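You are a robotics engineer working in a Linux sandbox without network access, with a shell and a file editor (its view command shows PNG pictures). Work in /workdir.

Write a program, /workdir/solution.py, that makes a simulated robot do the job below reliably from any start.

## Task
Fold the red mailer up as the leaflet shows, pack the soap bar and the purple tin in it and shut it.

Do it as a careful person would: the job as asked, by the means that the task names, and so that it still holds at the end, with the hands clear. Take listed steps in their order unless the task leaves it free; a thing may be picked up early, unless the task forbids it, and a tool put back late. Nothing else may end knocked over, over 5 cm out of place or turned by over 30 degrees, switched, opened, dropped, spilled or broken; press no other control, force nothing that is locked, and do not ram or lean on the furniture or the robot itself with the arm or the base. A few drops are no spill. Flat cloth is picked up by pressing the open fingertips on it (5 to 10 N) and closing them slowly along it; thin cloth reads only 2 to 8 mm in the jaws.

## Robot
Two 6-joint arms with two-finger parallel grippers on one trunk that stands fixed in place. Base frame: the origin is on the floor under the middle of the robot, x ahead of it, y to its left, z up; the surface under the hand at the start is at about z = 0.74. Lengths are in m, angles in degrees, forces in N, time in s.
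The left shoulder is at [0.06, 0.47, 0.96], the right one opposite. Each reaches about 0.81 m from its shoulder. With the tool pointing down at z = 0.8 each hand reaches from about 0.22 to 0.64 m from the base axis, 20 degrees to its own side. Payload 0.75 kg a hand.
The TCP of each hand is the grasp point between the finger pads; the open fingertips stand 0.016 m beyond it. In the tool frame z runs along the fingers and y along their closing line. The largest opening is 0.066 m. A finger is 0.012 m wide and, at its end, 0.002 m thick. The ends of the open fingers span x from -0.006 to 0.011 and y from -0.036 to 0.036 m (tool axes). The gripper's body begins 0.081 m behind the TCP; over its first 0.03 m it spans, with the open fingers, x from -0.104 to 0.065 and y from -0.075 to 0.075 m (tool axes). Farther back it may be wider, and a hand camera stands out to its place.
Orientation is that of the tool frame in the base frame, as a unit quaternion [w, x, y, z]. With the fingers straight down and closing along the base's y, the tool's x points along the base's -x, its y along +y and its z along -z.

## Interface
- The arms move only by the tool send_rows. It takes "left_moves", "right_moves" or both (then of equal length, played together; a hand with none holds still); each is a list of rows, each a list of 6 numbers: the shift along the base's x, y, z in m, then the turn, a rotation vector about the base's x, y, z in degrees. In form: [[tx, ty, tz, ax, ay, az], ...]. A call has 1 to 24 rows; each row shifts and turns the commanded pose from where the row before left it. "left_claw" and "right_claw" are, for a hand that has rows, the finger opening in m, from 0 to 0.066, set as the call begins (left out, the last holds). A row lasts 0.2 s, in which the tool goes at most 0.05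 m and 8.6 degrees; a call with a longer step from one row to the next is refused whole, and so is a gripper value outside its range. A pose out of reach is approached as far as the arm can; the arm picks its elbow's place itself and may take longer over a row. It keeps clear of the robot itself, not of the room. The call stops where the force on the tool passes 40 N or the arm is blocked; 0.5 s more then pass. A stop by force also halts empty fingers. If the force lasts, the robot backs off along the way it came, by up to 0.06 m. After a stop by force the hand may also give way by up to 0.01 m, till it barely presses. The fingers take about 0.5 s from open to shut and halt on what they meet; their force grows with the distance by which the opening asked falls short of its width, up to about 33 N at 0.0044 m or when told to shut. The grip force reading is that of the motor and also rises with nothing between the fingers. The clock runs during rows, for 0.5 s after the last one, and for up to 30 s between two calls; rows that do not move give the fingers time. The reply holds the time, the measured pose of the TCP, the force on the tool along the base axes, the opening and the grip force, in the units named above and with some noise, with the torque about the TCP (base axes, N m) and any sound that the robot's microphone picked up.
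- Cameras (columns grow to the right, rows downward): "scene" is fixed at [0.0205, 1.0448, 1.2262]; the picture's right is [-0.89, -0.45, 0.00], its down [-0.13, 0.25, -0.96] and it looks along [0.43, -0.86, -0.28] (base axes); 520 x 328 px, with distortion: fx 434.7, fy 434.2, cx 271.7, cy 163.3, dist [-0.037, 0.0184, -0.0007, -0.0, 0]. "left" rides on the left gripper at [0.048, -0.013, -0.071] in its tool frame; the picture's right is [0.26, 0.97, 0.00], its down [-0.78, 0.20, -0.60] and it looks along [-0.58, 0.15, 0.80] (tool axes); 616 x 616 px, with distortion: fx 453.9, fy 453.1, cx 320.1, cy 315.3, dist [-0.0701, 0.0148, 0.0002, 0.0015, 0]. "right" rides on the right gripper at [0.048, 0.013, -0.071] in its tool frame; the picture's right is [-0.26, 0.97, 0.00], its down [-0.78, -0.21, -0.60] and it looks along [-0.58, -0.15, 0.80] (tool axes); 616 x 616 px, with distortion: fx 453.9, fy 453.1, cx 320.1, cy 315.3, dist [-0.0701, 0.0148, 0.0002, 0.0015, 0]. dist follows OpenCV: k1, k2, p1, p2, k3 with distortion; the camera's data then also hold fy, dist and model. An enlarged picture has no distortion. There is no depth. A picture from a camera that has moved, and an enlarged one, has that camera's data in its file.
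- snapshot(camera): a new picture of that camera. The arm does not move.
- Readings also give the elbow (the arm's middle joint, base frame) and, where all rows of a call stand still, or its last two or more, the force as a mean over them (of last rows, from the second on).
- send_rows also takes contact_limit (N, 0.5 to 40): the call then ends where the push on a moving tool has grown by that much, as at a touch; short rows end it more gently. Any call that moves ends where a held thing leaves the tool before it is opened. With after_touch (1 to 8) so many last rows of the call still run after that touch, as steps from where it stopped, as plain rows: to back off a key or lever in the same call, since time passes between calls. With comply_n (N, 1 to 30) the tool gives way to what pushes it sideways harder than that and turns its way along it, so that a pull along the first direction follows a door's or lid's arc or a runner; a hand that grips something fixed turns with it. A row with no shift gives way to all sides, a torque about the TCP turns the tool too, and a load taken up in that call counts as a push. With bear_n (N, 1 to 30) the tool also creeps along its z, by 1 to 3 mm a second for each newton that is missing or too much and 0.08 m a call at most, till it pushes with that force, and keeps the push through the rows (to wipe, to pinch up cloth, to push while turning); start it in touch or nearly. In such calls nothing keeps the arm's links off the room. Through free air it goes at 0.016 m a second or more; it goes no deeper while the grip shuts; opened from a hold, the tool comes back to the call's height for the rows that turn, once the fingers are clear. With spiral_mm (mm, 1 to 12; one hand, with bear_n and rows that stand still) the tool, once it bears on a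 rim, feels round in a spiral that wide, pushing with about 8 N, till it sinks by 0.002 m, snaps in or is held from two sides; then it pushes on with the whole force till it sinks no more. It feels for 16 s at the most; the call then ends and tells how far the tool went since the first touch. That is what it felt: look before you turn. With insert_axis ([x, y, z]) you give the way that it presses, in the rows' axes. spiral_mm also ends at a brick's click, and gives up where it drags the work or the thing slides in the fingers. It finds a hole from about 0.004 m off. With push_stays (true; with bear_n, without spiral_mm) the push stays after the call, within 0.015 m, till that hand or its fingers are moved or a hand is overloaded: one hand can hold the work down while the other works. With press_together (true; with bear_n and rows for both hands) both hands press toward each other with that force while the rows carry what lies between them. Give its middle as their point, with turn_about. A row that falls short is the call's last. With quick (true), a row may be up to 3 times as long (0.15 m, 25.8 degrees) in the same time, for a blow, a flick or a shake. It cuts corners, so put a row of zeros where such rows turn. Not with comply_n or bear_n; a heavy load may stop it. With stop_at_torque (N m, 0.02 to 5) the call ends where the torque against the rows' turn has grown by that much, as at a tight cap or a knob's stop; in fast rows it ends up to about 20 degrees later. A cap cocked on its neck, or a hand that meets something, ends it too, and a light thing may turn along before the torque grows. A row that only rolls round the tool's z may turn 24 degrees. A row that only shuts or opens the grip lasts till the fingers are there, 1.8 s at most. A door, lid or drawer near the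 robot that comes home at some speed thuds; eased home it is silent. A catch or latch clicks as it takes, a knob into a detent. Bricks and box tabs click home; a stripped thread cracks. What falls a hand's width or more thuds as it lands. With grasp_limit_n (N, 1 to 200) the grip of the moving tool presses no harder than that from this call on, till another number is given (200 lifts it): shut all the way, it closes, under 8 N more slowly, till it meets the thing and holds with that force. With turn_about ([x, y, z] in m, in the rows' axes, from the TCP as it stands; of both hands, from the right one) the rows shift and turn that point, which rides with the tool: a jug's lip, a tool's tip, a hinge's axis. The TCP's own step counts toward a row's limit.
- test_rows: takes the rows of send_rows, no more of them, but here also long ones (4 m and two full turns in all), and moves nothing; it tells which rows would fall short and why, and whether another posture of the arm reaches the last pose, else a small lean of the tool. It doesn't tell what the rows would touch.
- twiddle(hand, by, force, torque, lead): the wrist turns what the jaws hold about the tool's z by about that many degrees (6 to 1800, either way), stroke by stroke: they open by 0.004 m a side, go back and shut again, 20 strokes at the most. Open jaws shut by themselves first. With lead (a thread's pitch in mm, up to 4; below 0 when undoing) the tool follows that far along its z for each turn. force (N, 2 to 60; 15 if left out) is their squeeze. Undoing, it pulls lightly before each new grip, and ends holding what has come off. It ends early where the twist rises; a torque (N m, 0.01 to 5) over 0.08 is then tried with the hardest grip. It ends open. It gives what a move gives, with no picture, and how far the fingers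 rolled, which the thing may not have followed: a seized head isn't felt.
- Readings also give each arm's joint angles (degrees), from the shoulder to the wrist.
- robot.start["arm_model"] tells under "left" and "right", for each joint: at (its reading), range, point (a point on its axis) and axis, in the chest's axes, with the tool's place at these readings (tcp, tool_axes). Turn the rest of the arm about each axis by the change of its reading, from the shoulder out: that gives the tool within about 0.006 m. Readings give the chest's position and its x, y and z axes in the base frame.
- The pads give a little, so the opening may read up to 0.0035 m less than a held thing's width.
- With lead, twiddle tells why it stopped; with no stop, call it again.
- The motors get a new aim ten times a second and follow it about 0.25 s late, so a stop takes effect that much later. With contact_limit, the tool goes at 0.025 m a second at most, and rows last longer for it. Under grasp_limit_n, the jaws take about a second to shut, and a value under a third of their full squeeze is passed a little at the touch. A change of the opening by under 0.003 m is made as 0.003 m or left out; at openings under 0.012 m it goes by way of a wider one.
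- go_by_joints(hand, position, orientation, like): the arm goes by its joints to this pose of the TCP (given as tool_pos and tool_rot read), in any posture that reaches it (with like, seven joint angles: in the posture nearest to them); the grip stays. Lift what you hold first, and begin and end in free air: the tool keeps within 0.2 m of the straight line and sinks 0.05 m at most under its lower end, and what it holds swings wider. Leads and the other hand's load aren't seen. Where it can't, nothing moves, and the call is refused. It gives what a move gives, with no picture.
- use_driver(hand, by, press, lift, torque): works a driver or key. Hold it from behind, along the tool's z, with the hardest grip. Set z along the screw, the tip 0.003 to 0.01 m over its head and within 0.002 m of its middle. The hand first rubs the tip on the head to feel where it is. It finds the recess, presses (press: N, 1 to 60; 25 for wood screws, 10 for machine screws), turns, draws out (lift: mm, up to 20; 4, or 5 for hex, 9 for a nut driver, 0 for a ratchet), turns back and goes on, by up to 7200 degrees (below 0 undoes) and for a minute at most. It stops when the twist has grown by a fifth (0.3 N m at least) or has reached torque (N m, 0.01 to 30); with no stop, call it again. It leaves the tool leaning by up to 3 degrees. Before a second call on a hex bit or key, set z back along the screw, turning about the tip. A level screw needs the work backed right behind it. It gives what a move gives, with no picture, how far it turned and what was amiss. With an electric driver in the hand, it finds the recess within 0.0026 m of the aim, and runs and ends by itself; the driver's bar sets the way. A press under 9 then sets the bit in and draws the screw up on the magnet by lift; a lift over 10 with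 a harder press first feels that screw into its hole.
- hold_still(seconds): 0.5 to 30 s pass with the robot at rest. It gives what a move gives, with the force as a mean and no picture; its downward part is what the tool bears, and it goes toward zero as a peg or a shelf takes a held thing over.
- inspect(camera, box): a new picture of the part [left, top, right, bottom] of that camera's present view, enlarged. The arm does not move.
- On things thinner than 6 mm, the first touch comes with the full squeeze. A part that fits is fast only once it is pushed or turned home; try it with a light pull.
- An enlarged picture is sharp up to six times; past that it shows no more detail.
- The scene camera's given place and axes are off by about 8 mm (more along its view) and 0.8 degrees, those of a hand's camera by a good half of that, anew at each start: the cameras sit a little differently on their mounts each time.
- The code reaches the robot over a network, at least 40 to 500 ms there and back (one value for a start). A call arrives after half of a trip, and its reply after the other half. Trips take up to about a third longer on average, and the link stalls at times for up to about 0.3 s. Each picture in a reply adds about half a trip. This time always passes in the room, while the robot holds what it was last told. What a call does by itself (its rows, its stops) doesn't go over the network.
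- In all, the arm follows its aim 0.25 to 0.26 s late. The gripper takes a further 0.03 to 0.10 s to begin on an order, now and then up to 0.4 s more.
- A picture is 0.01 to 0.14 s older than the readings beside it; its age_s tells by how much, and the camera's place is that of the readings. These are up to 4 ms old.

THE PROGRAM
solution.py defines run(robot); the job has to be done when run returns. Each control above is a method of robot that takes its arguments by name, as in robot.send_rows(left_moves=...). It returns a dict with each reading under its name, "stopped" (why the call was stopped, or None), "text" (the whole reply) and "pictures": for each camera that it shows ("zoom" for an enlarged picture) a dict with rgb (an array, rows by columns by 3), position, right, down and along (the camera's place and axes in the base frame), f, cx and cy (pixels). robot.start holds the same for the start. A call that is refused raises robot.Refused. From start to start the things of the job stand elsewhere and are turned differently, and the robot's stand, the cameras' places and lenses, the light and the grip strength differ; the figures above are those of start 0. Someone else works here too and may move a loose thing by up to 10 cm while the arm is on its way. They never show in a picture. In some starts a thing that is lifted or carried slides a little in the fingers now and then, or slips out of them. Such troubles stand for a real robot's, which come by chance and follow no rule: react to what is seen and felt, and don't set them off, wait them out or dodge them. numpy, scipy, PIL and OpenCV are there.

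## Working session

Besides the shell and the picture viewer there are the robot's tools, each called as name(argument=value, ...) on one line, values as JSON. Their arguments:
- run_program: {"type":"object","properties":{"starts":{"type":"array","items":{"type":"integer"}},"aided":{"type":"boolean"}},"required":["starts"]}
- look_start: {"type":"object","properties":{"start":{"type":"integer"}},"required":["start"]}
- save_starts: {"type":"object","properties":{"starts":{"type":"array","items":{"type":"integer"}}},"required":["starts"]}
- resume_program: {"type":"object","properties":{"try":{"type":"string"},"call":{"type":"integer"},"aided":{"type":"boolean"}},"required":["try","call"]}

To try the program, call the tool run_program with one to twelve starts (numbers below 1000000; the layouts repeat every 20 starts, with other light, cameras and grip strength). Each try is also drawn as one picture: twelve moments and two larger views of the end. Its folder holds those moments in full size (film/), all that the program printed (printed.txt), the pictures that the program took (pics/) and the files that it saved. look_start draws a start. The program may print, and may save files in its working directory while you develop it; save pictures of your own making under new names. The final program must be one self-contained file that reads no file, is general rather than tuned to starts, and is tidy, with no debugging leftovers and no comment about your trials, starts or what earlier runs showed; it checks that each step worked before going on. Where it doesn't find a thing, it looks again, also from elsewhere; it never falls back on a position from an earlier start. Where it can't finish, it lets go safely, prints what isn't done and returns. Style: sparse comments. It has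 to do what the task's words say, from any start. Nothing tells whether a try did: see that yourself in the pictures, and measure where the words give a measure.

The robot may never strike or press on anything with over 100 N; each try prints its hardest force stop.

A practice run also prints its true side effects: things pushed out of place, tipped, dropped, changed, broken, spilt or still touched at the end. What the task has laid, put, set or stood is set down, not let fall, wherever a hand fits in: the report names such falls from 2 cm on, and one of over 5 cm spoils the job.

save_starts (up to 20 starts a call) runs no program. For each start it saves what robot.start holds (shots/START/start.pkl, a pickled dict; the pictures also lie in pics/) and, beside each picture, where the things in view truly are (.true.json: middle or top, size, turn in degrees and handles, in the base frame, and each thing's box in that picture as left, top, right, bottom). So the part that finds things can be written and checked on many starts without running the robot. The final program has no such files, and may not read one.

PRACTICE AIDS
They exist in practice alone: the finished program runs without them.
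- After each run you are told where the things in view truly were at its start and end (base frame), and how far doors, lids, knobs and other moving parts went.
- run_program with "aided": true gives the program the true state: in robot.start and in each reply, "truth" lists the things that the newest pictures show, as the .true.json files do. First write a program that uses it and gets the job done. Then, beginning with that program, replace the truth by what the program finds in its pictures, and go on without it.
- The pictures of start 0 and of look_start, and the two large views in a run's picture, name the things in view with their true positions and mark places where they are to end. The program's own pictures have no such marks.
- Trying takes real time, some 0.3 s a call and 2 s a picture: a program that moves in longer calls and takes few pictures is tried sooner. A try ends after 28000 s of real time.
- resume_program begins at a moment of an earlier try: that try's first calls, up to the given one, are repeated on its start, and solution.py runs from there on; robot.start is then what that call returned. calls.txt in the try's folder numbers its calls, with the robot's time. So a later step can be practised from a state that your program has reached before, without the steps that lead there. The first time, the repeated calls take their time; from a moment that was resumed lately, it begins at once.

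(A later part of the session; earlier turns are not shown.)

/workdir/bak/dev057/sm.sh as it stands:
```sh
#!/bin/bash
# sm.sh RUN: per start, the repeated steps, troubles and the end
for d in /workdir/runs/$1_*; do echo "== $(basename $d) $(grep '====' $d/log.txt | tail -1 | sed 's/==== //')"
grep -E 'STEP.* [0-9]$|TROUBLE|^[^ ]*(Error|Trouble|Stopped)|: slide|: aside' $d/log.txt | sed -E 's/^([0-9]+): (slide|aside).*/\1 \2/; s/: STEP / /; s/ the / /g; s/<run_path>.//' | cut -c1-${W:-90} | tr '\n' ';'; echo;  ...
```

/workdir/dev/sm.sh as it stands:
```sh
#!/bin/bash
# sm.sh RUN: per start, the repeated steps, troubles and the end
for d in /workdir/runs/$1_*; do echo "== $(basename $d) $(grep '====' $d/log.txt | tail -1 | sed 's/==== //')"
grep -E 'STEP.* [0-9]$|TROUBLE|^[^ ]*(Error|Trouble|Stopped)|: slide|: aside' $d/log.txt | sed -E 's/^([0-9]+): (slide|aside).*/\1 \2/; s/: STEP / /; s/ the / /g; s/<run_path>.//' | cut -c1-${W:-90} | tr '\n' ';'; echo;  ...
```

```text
truly, parts that move: red mailer right inner wall turns from 90 (shut) to 0 (open) degrees: 0 at the start, 0 to 105.4 on the way, 97.6 at the end; red mailer right wall top turns from 90 (shut) to 0 (open) degrees: 0 at the start, -0.1 to 98.5 on the way, 81.6 at the end; red mailer right back ear turns from 90 (shut) to 0 (open) degrees: 0 at the start, -28.1 to 152.9 on the way, 89.5 at the end; red mailer right outer wall turns from 90 (shut) to 0 (open) degrees: -0 at the start, -0 to 90.6 on the way, 89.5 at the end; red mailer right lid wing turns from 90 (shut) to 0 (open) degrees: 0 at the start, -22.5 to 54.2 on the way, 0.2 at the end; red mailer right front ear turns from 90 (shut) to 0 (open) degrees: -0 at the start, -21.2 to 160.4 on the way, 89.5 at the end; red mailer back wall turns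 from 90 (shut) to 0 (open) degrees: -0 at the start, -0 to 148.4 on the way, 89.1 at the end; red mailer left inner wall turns from 90 (shut) to 0 (open) degrees: 0 at the start, -0.2 to 101.3 on the way, 98.4 at the end

start 35: the program ran to its end; ended at 1253 s after 745 calls; force stops 0; side effects: none; picture: runs/057_start35/film.png
truly, at the start (base frame, m): red mailer middle [0.398, 0.083, 0.741], turned -166.0 degrees; soap bar middle [0.543, 0.237, 0.749], turned -7.0 degrees; red mailer inside top [0.399, 0.079, 0.743], turned -166.0 degrees; purple tin middle [0.567, -0.255, 0.749], turned 10.0 degrees; frosted glass tube middle [0.32, -0.64, 0.799], turned -90.0 degrees; bulb block middle [0.32, -0.71, 0.751], turned -90.0 degrees; red switch middle [0.485, -0.735, 0.773], turned to -12.0 degrees (shut -12.0, open 12.0); salt peak middle [0.32, -0.554, 0.768], turned -90.0 degrees; wooden lamp foot middle [0.485, -0.665, 0.767], turned -90.0 degrees; brass heat plate middle [0.32, -0.86, 0.744], turned -90.0 degrees; red mailer right front ear middle [0.274, 0.136, 0.741], turned to -0.0 degrees (shut 90.0, open 0.0); red mailer front wall middle [0.379, 0.162, 0.741], turned to 0.0 degrees (shut 90.0, open 0.0); red mailer right outer wall middle [0.286, 0.056, 0.741], turned to -0.0 degrees (shut 90.0, open 0.0); red mailer right inner wall middle [0.226, 0.042, 0.741], turned to -0.0 degrees (shut 90.0, open 0.0); red mailer left front ear middle [0.485, 0.187, 0.741], turned to -0.0 degrees (shut 90.0, open 0.0); orange salt slab middle [0.33, -0.434, 0.753], turned -94.0 degrees
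truly, at the end (base frame, m): red mailer middle [0.359, -0.011, 0.741], turned -101.0 degrees; red mailer right wall top middle [0.343, -0.095, 0.797], turned to 81.6 degrees (shut 90.0, open 0.0); red mailer right outer wall middle [0.342, -0.098, 0.769], turned to 89.5 degrees (shut 90.0, open 0.0); red mailer left wall top middle [0.375, 0.072, 0.797], turned to 81.1 degrees (shut 90.0, open 0.0); red mailer right inner wall middle [0.344, -0.091, 0.77], turned to 97.6 degrees (shut 90.0, open 0.0); red mailer right lid wing middle [0.345, -0.087, 0.774], turned to 91.6 degrees (shut 90.0, open 0.0); red mailer left outer wall middle [0.375, 0.076, 0.769], turned to 89.6 degrees (shut 90.0, open 0.0); red mailer left inner wall middle [0.374, 0.069, 0.771], turned to 98.1 degrees (shut 90.0, open 0.0); red mailer left lid wing middle [0.374, 0.063, 0.774], turned to 92.5 degrees (shut 90.0, open 0.0); orange salt slab middle [0.33, -0.434, 0.753], turned -94.0 degrees; pink salt slab middle [0.42, -0.436, 0.753], turned -94.0 degrees; red mailer lid middle [0.359, -0.011, 0.794], turned to 91.4 degrees (shut 90.0, open 0.0); red mailer back wall middle [0.411, -0.021, 0.769], turned to 91.1 degrees (shut 90.0, open 0.0); red mailer tuck flap middle [0.309, -0.002, 0.768], turned to 88.1 degrees (shut 90.0, open 0.0); red mailer front wall middle [0.306, -0.001, 0.769], turned to 89.4 degrees (shut 90.0, open 0.0); red salt slab middle [0.515, -0.436, 0.753], turned -86.0 degrees
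truly, parts that move: red switch turns from -12 (shut) to 12 (open) degrees: -12 at the start, -12 to -12 on the way, -12 at the end; red mailer right front ear turns from 90 (shut) to 0 (open) degrees: -0 at the start, -22.5 to 156.9 on the way, 89.5 at the end; red mailer front wall turns from 90 (shut) to 0 (open) degrees: 0 at the start, 0 to 144.4 on the way, 89.4 at the end; red mailer right outer wall turns from 90 (shut) to 0 (open) degrees: -0 at the start, -0.1 to 90.6 on the way, 89.5 at the end; red mailer right inner wall turns from 90 (shut) to 0 (open) degrees: -0 at the start, -0 to 100.3 on the way, 97.6 at the end; red mailer left front ear turns from 90 (shut) to 0 (open) degrees: -0 at the start, -22.5 to 164.5 on the way, 89.5 at the end; red mailer right lid wing turns from 90 (shut) to 0 (open) degrees: 0 at the start, -23.5 to 154.9 on the way, 91.6 at the end; red mailer tuck flap turns from 90 (shut) to 0 (open) degrees: -0 at the start, -0 to 129.7 on the way, 88.1 at the end

start 25: the program ran to its end; ended at 1393 s after 762 calls; force stops 0; side effects: none; picture: runs/057_start25/film.png
truly, at the start (base frame, m): red mailer middle [0.374, -0.06, 0.741], turned -104.0 degrees; soap bar middle [0.533, 0.21, 0.749], turned 63.0 degrees; red mailer inside top [0.378, -0.061, 0.743], turned -104.0 degrees; purple tin middle [0.541, -0.295, 0.749], turned -152.0 degrees; red mailer left front ear middle [0.322, 0.065, 0.741], turned to -0.0 degrees (shut 90.0, open 0.0); red mailer right wall top middle [0.338, -0.202, 0.741], turned to 0.0 degrees (shut 90.0, open 0.0); red mailer right inner wall middle [0.331, -0.232, 0.741], turned to 0.0 degrees (shut 90.0, open 0.0); red mailer left outer wall middle [0.402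, 0.053, 0.741], turned to -0.0 degrees (shut 90.0, open 0.0); red mailer left wall top middle [0.409, 0.083, 0.741], turned to 0.0 degrees (shut 90.0, open 0.0); red mailer right outer wall middle [0.346, -0.172, 0.741], turned to -0.0 degrees (shut 90.0, open 0.0); red mailer left inner wall middle [0.416, 0.112, 0.741], turned to 0.0 degrees (shut 90.0, open 0.0); red mailer right back ear middle [0.425, -0.184, 0.741], turned to 0.0 degrees (shut 90.0, open 0.0); red mailer right front ear middle [0.27, -0.146, 0.741], turned to -0.0 degrees (shut 90.0, open 0.0); red mailer front wall middle [0.295, -0.04, 0.741], turned to 0.0 degrees (shut 90.0, open 0.0); red mailer left back ear middle [0.478, 0.026, 0.741], turned to 0.0 degrees (shut 90.0, open 0.0); red mailer right lid wing middle [0.508, -0.193, 0.741], turned to 0.0 degrees (shut 90.0, open 0.0)
truly, at the end (base frame, m): red mailer middle [0.381, 0.016, 0.741], turned -105.0 degrees; red mailer left wall top middle [0.403, 0.098, 0.797], turned to 81.0 degrees (shut 90.0, open 0.0); red mailer left outer wall middle [0.404, 0.101, 0.769], turned to 89.6 degrees (shut 90.0, open 0.0); red mailer right wall top middle [0.36, -0.067, 0.797], turned to 83.4 degrees (shut 90.0, open 0.0); red mailer left inner wall middle [0.402, 0.095, 0.771], turned to 98.1 degrees (shut 90.0, open 0.0); red mailer left lid wing middle [0.401, 0.089, 0.774], turned to 92.6 degrees (shut 90.0, open 0.0); red mailer right outer wall middle [0.359, -0.07, 0.769], turned to 89.5 degrees (shut 90.0, open 0.0); red mailer right inner wall middle [0.361, -0.063, 0.77], turned to 95.8 degrees (shut 90.0, open 0.0); red mailer right lid wing middle [0.362, -0.058, 0.774], turned to 91.9 degrees (shut 90.0, open 0.0); orange salt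 slab middle [0.33, -0.434, 0.753], turned -94.0 degrees; pink salt slab middle [0.42, -0.436, 0.753], turned -94.0 degrees; red mailer lid middle [0.382, 0.016, 0.794], turned to 91.3 degrees (shut 90.0, open 0.0); red mailer front wall middle [0.329, 0.03, 0.769], turned to 89.2 degrees (shut 90.0, open 0.0); red mailer tuck flap middle [0.332, 0.029, 0.768], turned to 88.2 degrees (shut 90.0, open 0.0); red salt slab middle [0.515, -0.436, 0.753], turned -86.0 degrees; red mailer back wall middle [0.433, 0.002, 0.769], turned to 91.2 degrees (shut 90.0, open 0.0)
truly, parts that move: red mailer left front ear turns from 90 (shut) to 0 (open) degrees: -0 at the start, -19.1 to 163.4 on the way, 89.5 at the end; red mailer right wall top turns from 90 (shut) to 0 (open) degrees: 0 at the start, -0.1 to 98.3 on the way, 83.4 at the end; red mailer right inner wall turns from 90 (shut) to 0 (open) degrees: 0 at the start, 0 to 109.1 on the way, 95.8 at the end; red mailer left outer wall turns from 90 (shut) to 0 (open) degrees: -0 at the start, -0.1 to 91.1 on the way, 89.6 at the end; red mailer left wall top turns from 90 (shut) to 0 (open) degrees: 0 at the start, -0.1 to 97.7 on the way, 81 at the end; red mailer right outer wall turns from 90 (shut) to 0 (open) degrees: -0 at the start, -0.1 to 90.7 on the way, 89.5 at the end; red mailer left inner wall turns from 90 (shut) to 0 (open) degrees: 0 at the start, 0 to 101.8 on the way, 98.1 at the end; red mailer right back ear turns from 90 (shut) to 0 (open) degrees: 0 at the start, -36.8 to 154.1 on the way, 89.5 at the end

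start 27: the program ran to its end; ended at 1356 s after 734 calls; force stops 0; side effects: none; picture: runs/057_start27/film.png
truly, at the start (base frame, m): red mailer middle [0.359, 0.054, 0.741], turned -85.0 degrees; soap bar middle [0.621, 0.292, 0.749], turned -164.0 degrees; red mailer inside top [0.363, 0.055, 0.743], turned -85.0 degrees; purple tin middle [0.501, -0.124, 0.749], turned -51.0 degrees; frosted glass tube middle [0.32, -0.54, 0.799], turned -90.0 degrees; bulb block middle [0.32, -0.61, 0.751], turned -90.0 degrees; red switch middle [0.485, -0.635, 0.773], turned to -12.0 degrees (shut -12.0, open 12.0); brass heat plate middle [0.32, -0.76, 0.744], turned -90.0 degrees; red mailer left outer wall middle [0.349, 0.17, 0.741], turned to -0.0 degrees (shut 90.0, open 0.0); red mailer left wall top middle [0.347, 0.201, 0.741], turned to 0.0 degrees (shut 90.0, open 0.0); red mailer left front ear middle [0.27, 0.156, 0.741], turned to -0.0 degrees (shut 90.0, open 0.0); red mailer left inner wall middle [0.344, 0.231, 0.741], turned to 0.0 degrees (shut 90.0, open 0.0); wooden lamp foot middle [0.485, -0.565, 0.767], turned -90.0 degrees; red mailer left back ear middle [0.43, 0.169, 0.741], turned to 0.0 degrees (shut 90.0, open 0.0); red mailer front wall middle [0.278, 0.048, 0.741], turned to 0.0 degrees (shut 90.0, open 0.0); red mailer back wall middle [0.44, 0.061, 0.741], turned to -0.0 degrees (shut 90.0, open 0.0)
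truly, at the end (base frame, m): red mailer middle [0.359, 0.035, 0.741], turned -106.0 degrees; red mailer left wall top middle [0.381, 0.117, 0.797], turned to 81.0 degrees (shut 90.0, open 0.0); orange salt slab middle [0.33, -0.334, 0.753], turned -94.0 degrees; red mailer left outer wall middle [0.382, 0.121, 0.769], turned to 89.6 degrees (shut 90.0, open 0.0); pink salt slab middle [0.42, -0.336, 0.753], turned -94.0 degrees; red mailer left inner wall middle [0.38, 0.114, 0.771], turned to 98.1 degrees (shut 90.0, open 0.0); red mailer left lid wing middle [0.379, 0.109, 0.774], turned to 92.3 degrees (shut 90.0, open 0.0); red mailer right wall top middle [0.336, -0.047, 0.797], turned to 81.7 degrees (shut 90.0, open 0.0); red mailer lid middle [0.359, 0.035, 0.794], turned to 91.5 degrees (shut 90.0, open 0.0); red mailer right outer wall middle [0.335, -0.05, 0.769], turned to 89.5 degrees (shut 90.0, open 0.0); red mailer front wall middle [0.306, 0.05, 0.769], turned to 89.4 degrees (shut 90.0, open 0.0); red mailer tuck flap middle [0.309, 0.049, 0.768], turned to 88.0 degrees (shut 90.0, open 0.0); red mailer right inner wall middle [0.337, -0.043, 0.77], turned to 97.4 degrees (shut 90.0, open 0.0); red salt slab middle [0.515, -0.336, 0.753], turned -86.0 degrees; salt peak middle [0.32, -0.454, 0.768], turned -90.0 degrees; red mailer right lid wing middle [0.339, -0.038, 0.774], turned to 93.7 degrees (shut 90.0, open 0.0)
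truly, parts that move: red switch turns from -12 (shut) to 12 (open) degrees: -12 at the start, -12 to -12 on the way, -12 at the end; red mailer left outer wall turns from 90 (shut) to 0 (open) degrees: -0 at the start, -0.1 to 90.9 on the way, 89.6 at the end; red mailer left wall top turns from 90 (shut) to 0 (open) degrees: 0 at the start, -0.1 to 98.1 on the way, 81 at the end; red mailer left front ear turns from 90 (shut) to 0 (open) degrees: -0 at the start, -31.7 to 167.9 on the way, 89.5 at the end; red mailer left inner wall turns from 90 (shut) to 0 (open) degrees: 0 at the start, 0 to 108.8 on the way, 98.1 at the end; red mailer left back ear turns from 90 (shut) to 0 (open) degrees: 0 at the start, -27.8 to 153.2 on the way, 89.5 at the end; red mailer front wall turns from 90 (shut) to 0 (open) degrees: 0 at the start, 0 to 147.7 on the way, 89.4 at the end; red mailer back wall turns from 90 (shut) to 0 (open) degrees: -0 at the start, -0 to 147.8 on the way, 91.1 at the end

start 30: the program ran to its end; ended at 1435 s after 744 calls; force stops 0; side effects: none; picture: runs/057_start30/film.png
truly, at the start (base frame, m): red mailer middle [0.355, -0.071, 0.741], turned -75.0 degrees; soap bar middle [0.55, 0.148, 0.749], turned -8.0 degrees; red mailer inside top [0.359, -0.07, 0.743], turned -75.0 degrees; purple tin middle [0.472, -0.377, 0.749], turned -165.0 degrees; red mailer right inner wall middle [0.402, -0.242, 0.741], turned to 0.0 degrees (shut 90.0, open 0.0); red mailer right wall top middle [0.394, -0.212, 0.741], turned to 0.0 degrees (shut 90.0, open 0.0); red mailer right outer wall middle [0.386, -0.183, 0.741], turned to -0.0 degrees (shut 90.0, open 0.0); red mailer right back ear middle [0.461, -0.155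, 0.741], turned to 0.0 degrees (shut 90.0, open 0.0); red mailer right front ear middle [0.306, -0.196, 0.741], turned to -0.0 degrees (shut 90.0, open 0.0); red mailer right lid wing middle [0.537, -0.122, 0.741], turned to 0.0 degrees (shut 90.0, open 0.0); red mailer back wall middle [0.434, -0.049, 0.741], turned to -0.0 degrees (shut 90.0, open 0.0); red mailer front wall middle [0.277, -0.092, 0.741], turned to 0.0 degrees (shut 90.0, open 0.0); red mailer lid middle [0.511, -0.029, 0.741], turned to -0.0 degrees (shut 90.0, open 0.0); red mailer tuck flap middle [0.585, -0.009, 0.741], turned to -0.0 degrees (shut 90.0, open 0.0); red mailer left outer wall middle [0.325, 0.041, 0.741], turned to -0.0 degrees (shut 90.0, open 0.0); red mailer left back ear middle [0.404, 0.055, 0.741], turned to 0.0 degrees (shut 90.0, open 0.0)
truly, at the end (base frame, m): red mailer middle [0.361, -0.016, 0.741], turned -100.0 degrees; red mailer right wall top middle [0.345, -0.1, 0.797], turned to 82.0 degrees (shut 90.0, open 0.0); red mailer right outer wall middle [0.345, -0.103, 0.769], turned to 89.5 degrees (shut 90.0, open 0.0); red mailer right inner wall middle [0.346, -0.096, 0.77], turned to 97.2 degrees (shut 90.0, open 0.0); red mailer right lid wing middle [0.348, -0.09, 0.774], turned to 93.7 degrees (shut 90.0, open 0.0); red mailer left wall top middle [0.376, 0.068, 0.797], turned to 80.7 degrees (shut 90.0, open 0.0); red mailer left outer wall middle [0.377, 0.071, 0.769], turned to 89.6 degrees (shut 90.0, open 0.0); red mailer left inner wall middle [0.375, 0.064, 0.771], turned to 98.4 degrees (shut 90.0, open 0.0); red mailer left lid wing middle [0.375, 0.06, 0.774], turned to 89.8 degrees (shut 90.0, open 0.0); red mailer lid middle [0.361, -0.016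, 0.794], turned to 91.4 degrees (shut 90.0, open 0.0); red mailer back wall middle [0.413, -0.025, 0.769], turned to 91.1 degrees (shut 90.0, open 0.0); red mailer tuck flap middle [0.31, -0.007, 0.768], turned to 88.1 degrees (shut 90.0, open 0.0); red mailer front wall middle [0.307, -0.006, 0.769], turned to 89.4 degrees (shut 90.0, open 0.0); orange salt slab middle [0.33, -0.534, 0.753], turned -94.0 degrees; pink salt slab middle [0.42, -0.536, 0.753], turned -94.0 degrees; red salt slab middle [0.515, -0.536, 0.753], turned -86.0 degrees
truly, parts that move: red mailer right inner wall turns from 90 (shut) to 0 (open) degrees: 0 at the start, 0 to 99.1 on the way, 97.2 at the end; red mailer right wall top turns from 90 (shut) to 0 (open) degrees: 0 at the start, -0.1 to 98.3 on the way, 82 at the end; red mailer right outer wall turns from 90 (shut) to 0 (open) degrees: -0 at the start, -0.1 to 90.6 on the way, 89.5 at the end; red mailer right back ear turns from 90 (shut) to 0 (open) degrees: 0 at the start, -34.3 to 154.1 on the way, 89.5 at the end; red mailer right front ear turns from 90 (shut) to 0 (open) degrees: -0 at the start, -27.7 to 159.3 on the way, 89.5 at the end; red mailer right lid wing turns from 90 (shut) to 0 (open) degrees: 0 at the start, -23.2 to 157.4 on the way, 93.7 at the end; red mailer back wall turns from 90 (shut) to 0 (open) degrees: -0 at the start, -0 to 149.7 on the way, 91.1 at the end; red mailer front wall turns from 90 (shut) to 0 (open) degrees: 0 at the start, 0 to 146.2 on the way, 89.4 at the end

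start 32: the program ran to its end; ended at 1298 s after 808 calls; force stops 2, the hardest at 44 N; side effects: none; picture: runs/057_start32/film.png
truly, at the start (base frame, m): red mailer middle [0.383, -0.085, 0.741], turned -114.0 degrees; soap bar middle [0.57, 0.17, 0.749], turned -177.0 degrees; red mailer inside top [0.387, -0.087, 0.743], turned -114.0 degrees; purple tin middle [0.563, -0.296, 0.749], turned -103.0 degrees; red mailer left front ear middle [0.354, 0.047, 0.741], turned to -0.0 degrees (shut 90.0, open 0.0); red mailer left wall top middle [0.443, 0.049, 0.741], turned to 0.0 degrees (shut 90.0, open 0.0); red mailer left inner wall middle [0.455, 0.077, 0.741], turned to 0.0 degrees (shut 90.0, open 0.0); red mailer left outer wall middle [0.43, 0.021, 0.741], turned to -0.0 degrees (shut 90.0, open 0.0); red mailer front wall middle [0.309, -0.052, 0.741], turned to 0.0 degrees (shut 90.0, open 0.0); red mailer right back ear middle [0.412, -0.217, 0.741], turned to 0.0 degrees (shut 90.0, open 0.0); red mailer right inner wall middle [0.311, -0.247, 0.741], turned to 0.0 degrees (shut 90.0, open 0.0); red mailer right wall top middle [0.323, -0.219, 0.741], turned to 0.0 degrees (shut 90.0, open 0.0); red mailer left back ear middle [0.5, -0.019, 0.741], turned to 0.0 degrees (shut 90.0, open 0.0); red mailer right lid wing middle [0.492, -0.24, 0.741], turned to 0.0 degrees (shut 90.0, open 0.0); red mailer right outer wall middle [0.336, -0.191, 0.741], turned to -0.0 degrees (shut 90.0, open 0.0); pink salt slab middle [0.42, -0.486, 0.753], turned -94.0 degrees
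truly, at the end (base frame, m): red mailer middle [0.361, -0.012, 0.741], turned -102.0 degrees; red mailer right wall top middle [0.344, -0.095, 0.797], turned to 82.8 degrees (shut 90.0, open 0.0); red mailer left wall top middle [0.378, 0.072, 0.797], turned to 81.5 degrees (shut 90.0, open 0.0); red mailer right outer wall middle [0.344, -0.098, 0.769], turned to 89.5 degrees (shut 90.0, open 0.0); red mailer right inner wall middle [0.345, -0.091, 0.77], turned to 96.4 degrees (shut 90.0, open 0.0); red mailer right lid wing middle [0.347, -0.086, 0.774], turned to 92.3 degrees (shut 90.0, open 0.0); red mailer left outer wall middle [0.379, 0.075, 0.769], turned to 89.6 degrees (shut 90.0, open 0.0); red mailer left inner wall middle [0.377, 0.068, 0.771], turned to 97.7 degrees (shut 90.0, open 0.0); red mailer left lid wing middle [0.377, 0.063, 0.774], turned to 93.2 degrees (shut 90.0, open 0.0); red mailer lid middle [0.362, -0.012, 0.794], turned to 91.4 degrees (shut 90.0, open 0.0); orange salt slab middle [0.33, -0.484, 0.753], turned -94.0 degrees; red mailer back wall middle [0.414, -0.022, 0.769], turned to 91.1 degrees (shut 90.0, open 0.0); red mailer front wall middle [0.308, -0.001, 0.769], turned to 89.4 degrees (shut 90.0, open 0.0); red mailer tuck flap middle [0.311, -0.001, 0.768], turned to 88.1 degrees (shut 90.0, open 0.0); pink salt slab middle [0.42, -0.486, 0.753], turned -94.0 degrees; red salt slab middle [0.515, -0.486, 0.753], turned -86.0 degrees
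truly, parts that move: red mailer left front ear turns from 90 (shut) to 0 (open) degrees: -0 at the start, -27.6 to 168.7 on the way, 89.5 at the end; red mailer left wall top turns from 90 (shut) to 0 (open) degrees: 0 at the start, -0.1 to 98 on the way, 81.5 at the end; red mailer left inner wall turns from 90 (shut) to 0 (open) degrees: 0 at the start, 0 to 100.6 on the way, 97.7 at the end; red mailer left outer wall turns from 90 (shut) to 0 (open) degrees: -0 at the start, -0.1 to 90.9 on the way, 89.6 at the end; red mailer front wall turns from 90 (shut) to 0 (open) degrees: 0 at the start, 0 to 146.2 on the way, 89.4 at the end; red mailer right back ear turns from 90 (shut) to 0 (open) degrees: 0 at the start, -45.8 to 155 on the way, 89.5 at the end; red mailer right inner wall turns from 90 (shut) to 0 (open) degrees: 0 at the start, 0 to 98.9 on the way, 96.4 at the end; red mailer right wall top turns from 90 (shut) to 0 (open) degrees: 0 at the start, -0.1 to 98.9 on the way, 82.8 at the end

start 33: the program ran to its end; ended at 1270 s after 759 calls; force stops 0; side effects: none; picture: runs/057_start33/film.png
truly, at the start (base frame, m): red mailer middle [0.388, 0.049, 0.741], turned -101.0 degrees; soap bar middle [0.596, 0.2, 0.749], turned -73.0 degrees; red mailer inside top [0.392, 0.048, 0.743], turned -101.0 degrees; purple tin middle [0.463, -0.297, 0.749], turned 17.0 degrees; red mailer right inner wall middle [0.354, -0.125, 0.741], turned to 0.0 degrees (shut 90.0, open 0.0); red mailer right wall top middle [0.36, -0.095, 0.741], turned to 0.0 degrees (shut 90.0, open 0.0); red mailer right outer wall middle [0.366, -0.065, 0.741], turned to -0.0 degrees (shut 90.0, open 0.0); red mailer right front ear middle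 [0.289, -0.042, 0.741], turned to -0.0 degrees (shut 90.0, open 0.0); red mailer right back ear middle [0.446, -0.073, 0.741], turned to 0.0 degrees (shut 90.0, open 0.0); red mailer left front ear middle [0.33, 0.171, 0.741], turned to -0.0 degrees (shut 90.0, open 0.0); red mailer left outer wall middle [0.41, 0.163, 0.741], turned to -0.0 degrees (shut 90.0, open 0.0); red mailer left wall top middle [0.416, 0.193, 0.741], turned to 0.0 degrees (shut 90.0, open 0.0); red mailer front wall middle [0.308, 0.064, 0.741], turned to 0.0 degrees (shut 90.0, open 0.0); red mailer left inner wall middle [0.422, 0.223, 0.741], turned to 0.0 degrees (shut 90.0, open 0.0); red mailer right lid wing middle [0.529, -0.078, 0.741], turned to 0.0 degrees (shut 90.0, open 0.0); red mailer back wall middle [0.468, 0.033, 0.741], turned to -0.0 degrees (shut 90.0, open 0.0)
truly, at the end (base frame, m): red mailer middle [0.358, -0.012, 0.741], turned -101.0 degrees; red mailer right wall top middle [0.342, -0.095, 0.797], turned to 82.3 degrees (shut 90.0, open 0.0); red mailer left wall top middle [0.375, 0.072, 0.797], turned to 81.9 degrees (shut 90.0, open 0.0); red mailer right outer wall middle [0.341, -0.099, 0.769], turned to 89.5 degrees (shut 90.0, open 0.0); red mailer right inner wall middle [0.342, -0.092, 0.77], turned to 96.9 degrees (shut 90.0, open 0.0); red mailer right lid wing middle [0.344, -0.086, 0.774], turned to 93.4 degrees (shut 90.0, open 0.0); red mailer left outer wall middle [0.376, 0.075, 0.769], turned to 89.5 degrees (shut 90.0, open 0.0); red mailer left inner wall middle [0.374, 0.068, 0.77], turned to 97.3 degrees (shut 90.0, open 0.0); red mailer left lid wing middle [0.374, 0.062, 0.774], turned to 94.2 degrees (shut 90.0, open 0.0); orange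 salt slab middle [0.33, -0.434, 0.753], turned -94.0 degrees; pink salt slab middle [0.42, -0.436, 0.753], turned -94.0 degrees; red mailer lid middle [0.359, -0.012, 0.794], turned to 91.2 degrees (shut 90.0, open 0.0); red mailer back wall middle [0.411, -0.022, 0.769], turned to 91.1 degrees (shut 90.0, open 0.0); red mailer front wall middle [0.305, -0.001, 0.769], turned to 89.4 degrees (shut 90.0, open 0.0); red mailer tuck flap middle [0.308, -0.002, 0.768], turned to 88.3 degrees (shut 90.0, open 0.0); red salt slab middle [0.515, -0.436, 0.753], turned -86.0 degrees
truly, parts that move: red mailer right inner wall turns from 90 (shut) to 0 (open) degrees: 0 at the start, 0 to 98.7 on the way, 96.9 at the end; red mailer right wall top turns from 90 (shut) to 0 (open) degrees: 0 at the start, -0.1 to 98.5 on the way, 82.3 at the end; red mailer right outer wall turns from 90 (shut) to 0 (open) degrees: -0 at the start, -1.3 to 90.6 on the way, 89.5 at the end; red mailer right front ear turns from 90 (shut) to 0 (open) degrees: -0 at the start, -23.8 to 157.9 on the way, 89.5 at the end; red mailer right back ear turns from 90 (shut) to 0 (open) degrees: 0 at the start, -27.5 to 154.2 on the way, 89.5 at the end; red mailer left front ear turns from 90 (shut) to 0 (open) degrees: -0 at the start, -23.8 to 161.4 on the way, 89.5 at the end; red mailer left outer wall turns from 90 (shut) to 0 (open) degrees: -0 at the start, -0.1 to 91.1 on the way, 89.5 at the end; red mailer left wall top turns from 90 (shut) to 0 (open) degrees: 0 at the start, -0.1 to 97.6 on the way, 81.9 at the end

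start 42: the program ran to its end; ended at 1780 s after 927 calls; force stops 0; side effects: none; picture: runs/057_start42/film.png
truly, at the start (base frame, m): red mailer middle [0.362, -0.053, 0.741], turned -157.0 degrees; soap bar middle [0.376, 0.127, 0.749], turned -100.0 degrees; red mailer inside top [0.364, -0.056, 0.743], turned -157.0 degrees; purple tin middle [0.482, -0.405, 0.749], turned -154.0 degrees; red mailer front wall middle [0.331, 0.022, 0.741], turned to 0.0 degrees (shut 90.0, open 0.0); red mailer left front ear middle [0.431, 0.063, 0.741], turned to -0.0 degrees (shut 90.0, open 0.0); red mailer left outer wall middle [0.469, -0.007, 0.741], turned to -0.0 degrees (shut 90.0, open 0.0); red mailer right front ear middle [0.231, -0.021, 0.741], turned to -0.0 degrees (shut 90.0, open 0.0); red mailer left wall top middle [0.497, 0.005, 0.741], turned to 0.0 degrees (shut 90.0, open 0.0); red mailer right lid wing middle [0.336, -0.24, 0.741], turned to 0.0 degrees (shut 90.0, open 0.0); red mailer left inner wall middle [0.525, 0.016, 0.741], turned to 0.0 degrees (shut 90.0, open 0.0); red mailer lid middle [0.425, -0.201, 0.741], turned to -0.0 degrees (shut 90.0, open 0.0); red mailer tuck flap middle [0.455, -0.271, 0.741], turned to -0.0 degrees (shut 90.0, open 0.0); red mailer right outer wall middle [0.255, -0.098, 0.741], turned to -0.0 degrees (shut 90.0, open 0.0); red mailer right back ear middle [0.293, -0.169, 0.741], turned to 0.0 degrees (shut 90.0, open 0.0); red mailer back wall middle [0.394, -0.128, 0.741], turned to -0.0 degrees (shut 90.0, open 0.0)
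truly, at the end (base frame, m): red mailer middle [0.365, -0.009, 0.741], turned -106.0 degrees; red mailer right wall top middle [0.341, -0.091, 0.797], turned to 81.8 degrees (shut 90.0, open 0.0); red mailer left wall top middle [0.388, 0.073, 0.797], turned to 79.7 degrees (shut 90.0, open 0.0); red mailer right outer wall middle [0.34, -0.094, 0.769], turned to 89.5 degrees (shut 90.0, open 0.0); red mailer right inner wall middle [0.342, -0.088, 0.77], turned to 97.4 degrees (shut 90.0, open 0.0); red mailer right lid wing middle [0.344, -0.083, 0.774], turned to 90.3 degrees (shut 90.0, open 0.0); red mailer left outer wall middle [0.389, 0.076, 0.769], turned to 89.6 degrees (shut 90.0, open 0.0); red mailer left inner wall middle [0.387, 0.069, 0.771], turned to 99.4 degrees (shut 90.0, open 0.0); red mailer left lid wing middle [0.387, 0.065, 0.774], turned to 88.9 degrees (shut 90.0, open 0.0); red mailer lid middle [0.365, -0.01, 0.794], turned to 91.5 degrees (shut 90.0, open 0.0); red mailer back wall middle [0.416, -0.024, 0.769], turned to 91.1 degrees (shut 90.0, open 0.0); red mailer front wall middle [0.313, 0.006, 0.769], turned to 89.4 degrees (shut 90.0, open 0.0); red mailer tuck flap middle [0.315, 0.005, 0.768], turned to 88.0 degrees (shut 90.0, open 0.0); pink salt slab middle [0.37, -0.536, 0.753], turned -94.0 degrees; orange salt slab middle [0.28, -0.534, 0.753], turned -94.0 degrees; red salt slab middle [0.465, -0.536, 0.753], turned -86.0 degrees
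truly, parts that move: red mailer front wall turns from 90 (shut) to 0 (open) degrees: 0 at the start, 0 to 141.7 on the way, 89.4 at the end; red mailer left front ear turns from 90 (shut) to 0 (open) degrees: -0 at the start, -14.6 to 163.1 on the way, 89.5 at the end; red mailer left outer wall turns from 90 (shut) to 0 (open) degrees: -0 at the start, -0.1 to 91.2 on the way, 89.6 at the end; red mailer right front ear turns from 90 (shut) to 0 (open) degrees: -0 at the start, -14.6 to 160.9 on the way, 89.5 at the end; red mailer left wall top turns from 90 (shut) to 0 (open) degrees: 0 at the start, -0.1 to 96.1 on the way, 79.7 at the end; red mailer right lid wing turns from 90 (shut) to 0 (open) degrees: 0 at the start, -23.6 to 154.4 on the way, 90.3 at the end; red mailer left inner wall turns from 90 (shut) to 0 (open) degrees: 0 at the start, 0 to 110.1 on the way, 99.4 at the end; red mailer lid turns from 90 (shut) to 0 (open) degrees: -0 at the start, -5.5 to 91.5 on the way, 91.5 at the end

start 48: the program ran to its end; ended at 1442 s after 818 calls; force stops 0; side effects: none; picture: runs/057_start48/film.png
truly, at the start (base frame, m): red mailer middle [0.391, 0.03, 0.741], turned -13.0 degrees; soap bar middle [0.584, 0.214, 0.749], turned -113.0 degrees; red mailer inside top [0.391, 0.034, 0.743], turned -13.0 degrees; purple tin middle [0.572, -0.252, 0.749], turned 140.0 degrees; red mailer front wall middle [0.373, -0.049, 0.741], turned to 0.0 degrees (shut 90.0, open 0.0); red mailer left front ear middle [0.267, -0.024, 0.741], turned to -0.0 degrees (shut 90.0, open 0.0); red mailer right front ear middle [0.479, -0.072, 0.741], turned to -0.0 degrees (shut 90.0, open 0.0); red mailer left outer wall middle [0.277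, 0.055, 0.741], turned to -0.0 degrees (shut 90.0, open 0.0); red mailer left wall top middle [0.247, 0.062, 0.741], turned to -0.0 degrees (shut 90.0, open 0.0); red mailer left inner wall middle [0.218, 0.069, 0.741], turned to -0.0 degrees (shut 90.0, open 0.0); red mailer right outer wall middle [0.504, 0.004, 0.741], turned to -0.0 degrees (shut 90.0, open 0.0); red mailer right wall top middle [0.534, -0.002, 0.741], turned to 0.0 degrees (shut 90.0, open 0.0); red mailer back wall middle [0.409, 0.11, 0.741], turned to -0.0 degrees (shut 90.0, open 0.0); red mailer left back ear middle [0.302, 0.132, 0.741], turned to 0.0 degrees (shut 90.0, open 0.0); red mailer right inner wall middle [0.563, -0.009, 0.741], turned to 0.0 degrees (shut 90.0, open 0.0); orange salt slab middle [0.33, -0.434, 0.753], turned -94.0 degrees
truly, at the end (base frame, m): red mailer middle [0.355, -0.01, 0.741], turned -103.0 degrees; red mailer right wall top middle [0.336, -0.093, 0.797], turned to 81.7 degrees (shut 90.0, open 0.0); red mailer left wall top middle [0.374, 0.073, 0.797], turned to 80.2 degrees (shut 90.0, open 0.0); red mailer right outer wall middle [0.335, -0.096, 0.769], turned to 89.5 degrees (shut 90.0, open 0.0); red mailer right inner wall middle [0.337, -0.089, 0.77], turned to 97.5 degrees (shut 90.0, open 0.0); red mailer right lid wing middle [0.339, -0.084, 0.774], turned to 92.5 degrees (shut 90.0, open 0.0); red mailer left outer wall middle [0.375, 0.076, 0.769], turned to 89.6 degrees (shut 90.0, open 0.0); red mailer left inner wall middle [0.373, 0.069, 0.771], turned to 98.9 degrees (shut 90.0, open 0.0); red mailer left lid wing middle [0.373, 0.064, 0.774], turned to 92.5 degrees (shut 90.0, open 0.0); orange salt slab middle [0.33, -0.434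, 0.753], turned -94.0 degrees; pink salt slab middle [0.42, -0.436, 0.753], turned -94.0 degrees; red mailer lid middle [0.356, -0.01, 0.794], turned to 91.4 degrees (shut 90.0, open 0.0); red mailer back wall middle [0.407, -0.022, 0.769], turned to 91.1 degrees (shut 90.0, open 0.0); red mailer front wall middle [0.302, 0.002, 0.769], turned to 89.4 degrees (shut 90.0, open 0.0); red mailer tuck flap middle [0.305, 0.002, 0.768], turned to 88.1 degrees (shut 90.0, open 0.0); red salt slab middle [0.515, -0.436, 0.753], turned -86.0 degrees
truly, parts that move: red mailer front wall turns from 90 (shut) to 0 (open) degrees: 0 at the start, 0 to 142.4 on the way, 89.4 at the end; red mailer left front ear turns from 90 (shut) to 0 (open) degrees: -0 at the start, -17 to 164.1 on the way, 89.5 at the end; red mailer right front ear turns from 90 (shut) to 0 (open) degrees: -0 at the start, -17 to 157.4 on the way, 89.5 at the end; red mailer left outer wall turns from 90 (shut) to 0 (open) degrees: -0 at the start, -0.1 to 91 on the way, 89.6 at the end; red mailer left wall top turns from 90 (shut) to 0 (open) degrees: -0 at the start, -0.1 to 97.6 on the way, 80.2 at the end; red mailer left inner wall turns from 90 (shut) to 0 (open) degrees: -0 at the start, -0 to 109.6 on the way, 98.9 at the end; red mailer right outer wall turns from 90 (shut) to 0 (open) degrees: -0 at the start, -0 to 90.6 on the way, 89.5 at the end; red mailer right wall top turns from 90 (shut) to 0 (open) degrees: 0 at the start, -0.9 to 98.9 on the way, 81.7 at the end

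start 38: the program ran to its end; ended at 1498 s after 794 calls; force stops 0; side effects: none; picture: runs/057_start38/film.png
truly, at the start (base frame, m): red mailer middle [0.416, 0.046, 0.741], turned 145.0 degrees; soap bar middle [0.582, 0.265, 0.749], turned -155.0 degrees; red mailer inside top [0.413, 0.043, 0.743], turned 145.0 degrees; purple tin middle [0.538, -0.18, 0.749], turned -173.0 degrees; red mailer right front ear middle [0.372, 0.174, 0.741], turned to -0.0 degrees (shut 90.0, open 0.0); frosted glass tube middle [0.32, -0.54, 0.799], turned -90.0 degrees; red mailer right wall top middle [0.295, 0.13, 0.741], turned to 0.0 degrees (shut 90.0, open 0.0); red mailer right inner wall middle [0.27, 0.147, 0.741], turned to 0.0 degrees (shut 90.0, open 0.0); red mailer right outer wall middle [0.32, 0.112, 0.741], turned to -0.0 degrees (shut 90.0, open 0.0); bulb block middle [0.32, -0.61, 0.751], turned -90.0 degrees; red switch middle [0.485, -0.635, 0.773], turned to -12.0 degrees (shut -12.0, open 12.0); brass heat plate middle [0.32, -0.76, 0.744], turned -90.0 degrees; red mailer front wall middle [0.462, 0.113, 0.741], turned to 0.0 degrees (shut 90.0, open 0.0); red mailer right back ear middle [0.281, 0.042, 0.741], turned to 0.0 degrees (shut 90.0, open 0.0); wooden lamp foot middle [0.485, -0.565, 0.767], turned -90.0 degrees; salt peak middle [0.32, -0.454, 0.768], turned -90.0 degrees
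truly, at the end (base frame, m): red mailer middle [0.36, 0.039, 0.741], turned -111.0 degrees; red mailer left wall top middle [0.39, 0.119, 0.797], turned to 81.3 degrees (shut 90.0, open 0.0); orange salt slab middle [0.33, -0.334, 0.753], turned -94.0 degrees; pink salt slab middle [0.42, -0.336, 0.753], turned -94.0 degrees; red mailer left outer wall middle [0.391, 0.122, 0.769], turned to 89.6 degrees (shut 90.0, open 0.0); red mailer left lid wing middle [0.387, 0.111, 0.774], turned to 92.6 degrees (shut 90.0, open 0.0); red mailer left inner wall middle [0.389, 0.116, 0.771], turned to 97.9 degrees (shut 90.0, open 0.0); red mailer right wall top middle [0.33, -0.04, 0.797], turned to 82.3 degrees (shut 90.0, open 0.0); red mailer lid middle [0.361, 0.039, 0.794], turned to 91.2 degrees (shut 90.0, open 0.0); red mailer front wall middle [0.309, 0.058, 0.769], turned to 89.2 degrees (shut 90.0, open 0.0); red mailer tuck flap middle [0.312, 0.057, 0.768], turned to 88.3 degrees (shut 90.0, open 0.0); red salt slab middle [0.515, -0.336, 0.753], turned -86.0 degrees; salt peak middle [0.32, -0.454, 0.768], turned -90.0 degrees; red mailer right outer wall middle [0.329, -0.043, 0.769], turned to 89.5 degrees (shut 90.0, open 0.0); red mailer right inner wall middle [0.332, -0.037, 0.77], turned to 96.9 degrees (shut 90.0, open 0.0); red mailer right lid wing middle [0.334, -0.032, 0.774], turned to 91.1 degrees (shut 90.0, open 0.0)
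truly, parts that move: red mailer right front ear turns from 90 (shut) to 0 (open) degrees: -0 at the start, -27.9 to 158.1 on the way, 89.5 at the end; red mailer right wall top turns from 90 (shut) to 0 (open) degrees: 0 at the start, 0 to 99.1 on the way, 82.3 at the end; red mailer right inner wall turns from 90 (shut) to 0 (open) degrees: 0 at the start, 0 to 99.1 on the way, 96.9 at the end; red mailer right outer wall turns from 90 (shut) to 0 (open) degrees: -0 at the start, -1.6 to 90.6 on the way, 89.5 at the end; red switch turns from -12 (shut) to 12 (open) degrees: -12 at the start, -12 to -12 on the way, -12 at the end; red mailer front wall turns from 90 (shut) to 0 (open) degrees: 0 at the start, 0 to 146.8 on the way, 89.2 at the end; red mailer right back ear turns from 90 (shut) to 0 (open) degrees: 0 at the start, -25.8 to 151.5 on the way, 89.5 at the end; red mailer tuck flap turns from 90 (shut) to 0 (open) degrees: -0 at the start, -0.1 to 132 on the way, 88.3 at the end
```

```bash
cd /workdir
W=70 dev/sm.sh 057 | cut -c1-420
```

```text
== 057_start24 714: ck 26 shut the lid t=1289 cpu=38
38 slide;
== 057_start25 762: ck 26 shut the lid t=1391 cpu=45
51 aside;88 aside;105 slide;
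== 057_start27 734: ck 26 shut the lid t=1355 cpu=41
48 aside;65 slide;
== 057_start30 744: ck 26 shut the lid t=1433 cpu=41
48 aside;66 slide;105 raise front wall 1;
== 057_start32 808: ck 26 shut the lid t=1298 cpu=45
51 aside;75 aside;90 slide;101: TROUBLE stopped in row 7 (right hand): force on tool passed its l;108 slide;120: TROUBLE stopped in row 2 (right hand): force on tool passed its l;127 slide;222 raise right wing 1;
== 057_start33 759: ck 26 shut the lid t=1269 cpu=41
52 aside;70 slide;
== 057_start35 745: ck 26 shut the lid t=1253 cpu=45
61 aside;81 aside;95 slide;110 slide;127 slide;
== 057_start37 586: ck 17 lock the right wall t=931 cpu=35
52 aside;82 aside;97 slide;113 slide;154 raise front wall 1;223 raise right wing 1;607: TROUBLE soap bar was not found;612 pack soap bar 1;627: TROUBLE soap bar was not found;632 pack soap bar 2;647: TROUBLE soap bar was not found;652 pack soap bar 3;667: TROUBLE soap bar was not found;672 pack soap bar 4;687: TROUBLE soap bar was not found;692 pack soap bar 5;707: TROUBLE soap bar was not found;712 pack soap bar 6;7
== 057_start38 794: ck 26 shut the lid t=1496 cpu=44
52 aside;63 slide;77 slide;92 slide;110 slide;150 raise front wall 1;
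== 057_start42 927: ck 26 shut the lid t=1779 cpu=50
53 aside;72 slide;93 slide;113 slide;639: TROUBLE soap bar could not be picked up;646 pack soap bar 1;
== 057_start48 818: ck 26 shut the lid t=1441 cpu=47
53 aside;80 aside;100 slide;115 slide;129 slide;143 slide;238 raise right wing 1;
== 057_start49 897: ck 26 shut the lid t=1853 cpu=49
50 aside;67 slide;107 raise front wall 1;524 lock right wall 1;549: TROUBLE stopped in row 1 (right hand): force on tool passed its l;592 aside;612: TROUBLE mailer has moved;630 lock right wall 2;
```

```bash
cd /workdir && ls dev runs | head -120 && wc -l dev/*.py solution.py && cat dev/mk.sh
```

```text
dev:
base.py
box.py
cam.py
dbg.py
dry.py
ed.py
exp1.py
exp2.py
exp3.py
exp4.py
exp5.py
exp6.py
exp7.py
eyes.py
fast.py
g1.py
geo1.py
geom.py
hand.py
hmap.py
jfit.py
job.py
job_aided.py
job_breaktop.py
jrec.py
l2.sh
last.sh
lg.sh
lk.sh
main.py
mk.sh
mont.py
o1.py
o10.py
o11.py
o12.py
o13.py
o14.py
o15.py
o16.py
o17.py
o2.py
o3.py
o4.py
o5.py
o6.py
o7.py
o8.py
o9.py
pack.py
pk.py
reach.py
rec.py
reg.py
res.sh
resume.txt
roll.py
shape.py
sm.sh
t1.py
t2.py
t3.py
t4.py
t5.py
t6.py
t7.py
table.py
tape.py
true_poses.npy
v0.py
v1.py
v2.py
v3.py
v4.py
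v5.py
v6.py
v7.py
v8.py
v9.py
x1.py
x2.py
x3.py
x4.py
x5.py
xhead.py

runs:
002_start1
003_start1
004_start1
005_start1
005_start6
006_start1
007_start1
008_start1
009_start1
010_start1
011_start1
012_start1
013_start1
014_start1
015_start1
016_start1
017_start1
018_start1
019_start1
020_start1
021_start1
022_start1
023_start1
024_start1
025_start1
026_start1
027_start1
028_start1
029_start1
030_start1
031_start1
032_start1
   117 dev/base.py
    43 dev/box.py
    36 dev/cam.py
   102 dev/dbg.py
    76 dev/dry.py
     4 dev/ed.py
    32 dev/exp1.py
    23 dev/exp2.py
    28 dev/exp3.py
    29 dev/exp4.py
    23 dev/exp5.py
    15 dev/exp6.py
    43 dev/exp7.py
   171 dev/eyes.py
   119 dev/fast.py
    10 dev/g1.py
    28 dev/geo1.py
   123 dev/geom.py
   245 dev/hand.py
    28 dev/hmap.py
    28 dev/jfit.py
  1037 dev/job.py
   521 dev/job_aided.py
   365 dev/job_breaktop.py
    32 dev/jrec.py
    13 dev/main.py
    18 dev/mont.py
    19 dev/o1.py
    16 dev/o10.py
    13 dev/o11.py
    15 dev/o12.py
    27 dev/o13.py
    21 dev/o14.py
    19 dev/o15.py
    16 dev/o16.py
    12 dev/o17.py
    12 dev/o2.py
    16 dev/o3.py
    21 dev/o4.py
    16 dev/o5.py
    17 dev/o6.py
    15 dev/o7.py
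    17 dev/o8.py
    22 dev/o9.py
    10 dev/pack.py
    22 dev/pk.py
    17 dev/reach.py
    36 dev/rec.py
    26 dev/reg.py
    16 dev/roll.py
   286 dev/shape.py
    13 dev/t1.py
    72 dev/t2.py
    35 dev/t3.py
    10 dev/t4.py
    35 dev/t5.py
    14 dev/t6.py
    13 dev/t7.py
   105 dev/table.py
    19 dev/tape.py
    30 dev/v0.py
     8 dev/v1.py
    24 dev/v2.py
    28 dev/v3.py
    19 dev/v4.py
    10 dev/v5.py
    18 dev/v6.py
    22 dev/v7.py
    15 dev/v8.py
    20 dev/v9.py
    21 dev/x1.py
    37 dev/x2.py
    19 dev/x3.py
    13 dev/x4.py
    20 dev/x5.py
    18 dev/xhead.py
  2199 solution.py
  6853 total
#!/bin/bash
cd /workdir; cat dev/base.py dev/cam.py dev/hand.py dev/box.py dev/shape.py dev/eyes.py dev/table.py dev/dbg.py "$@" dev/rec.py > solution.py; python3 -m py_compile solution.py
```

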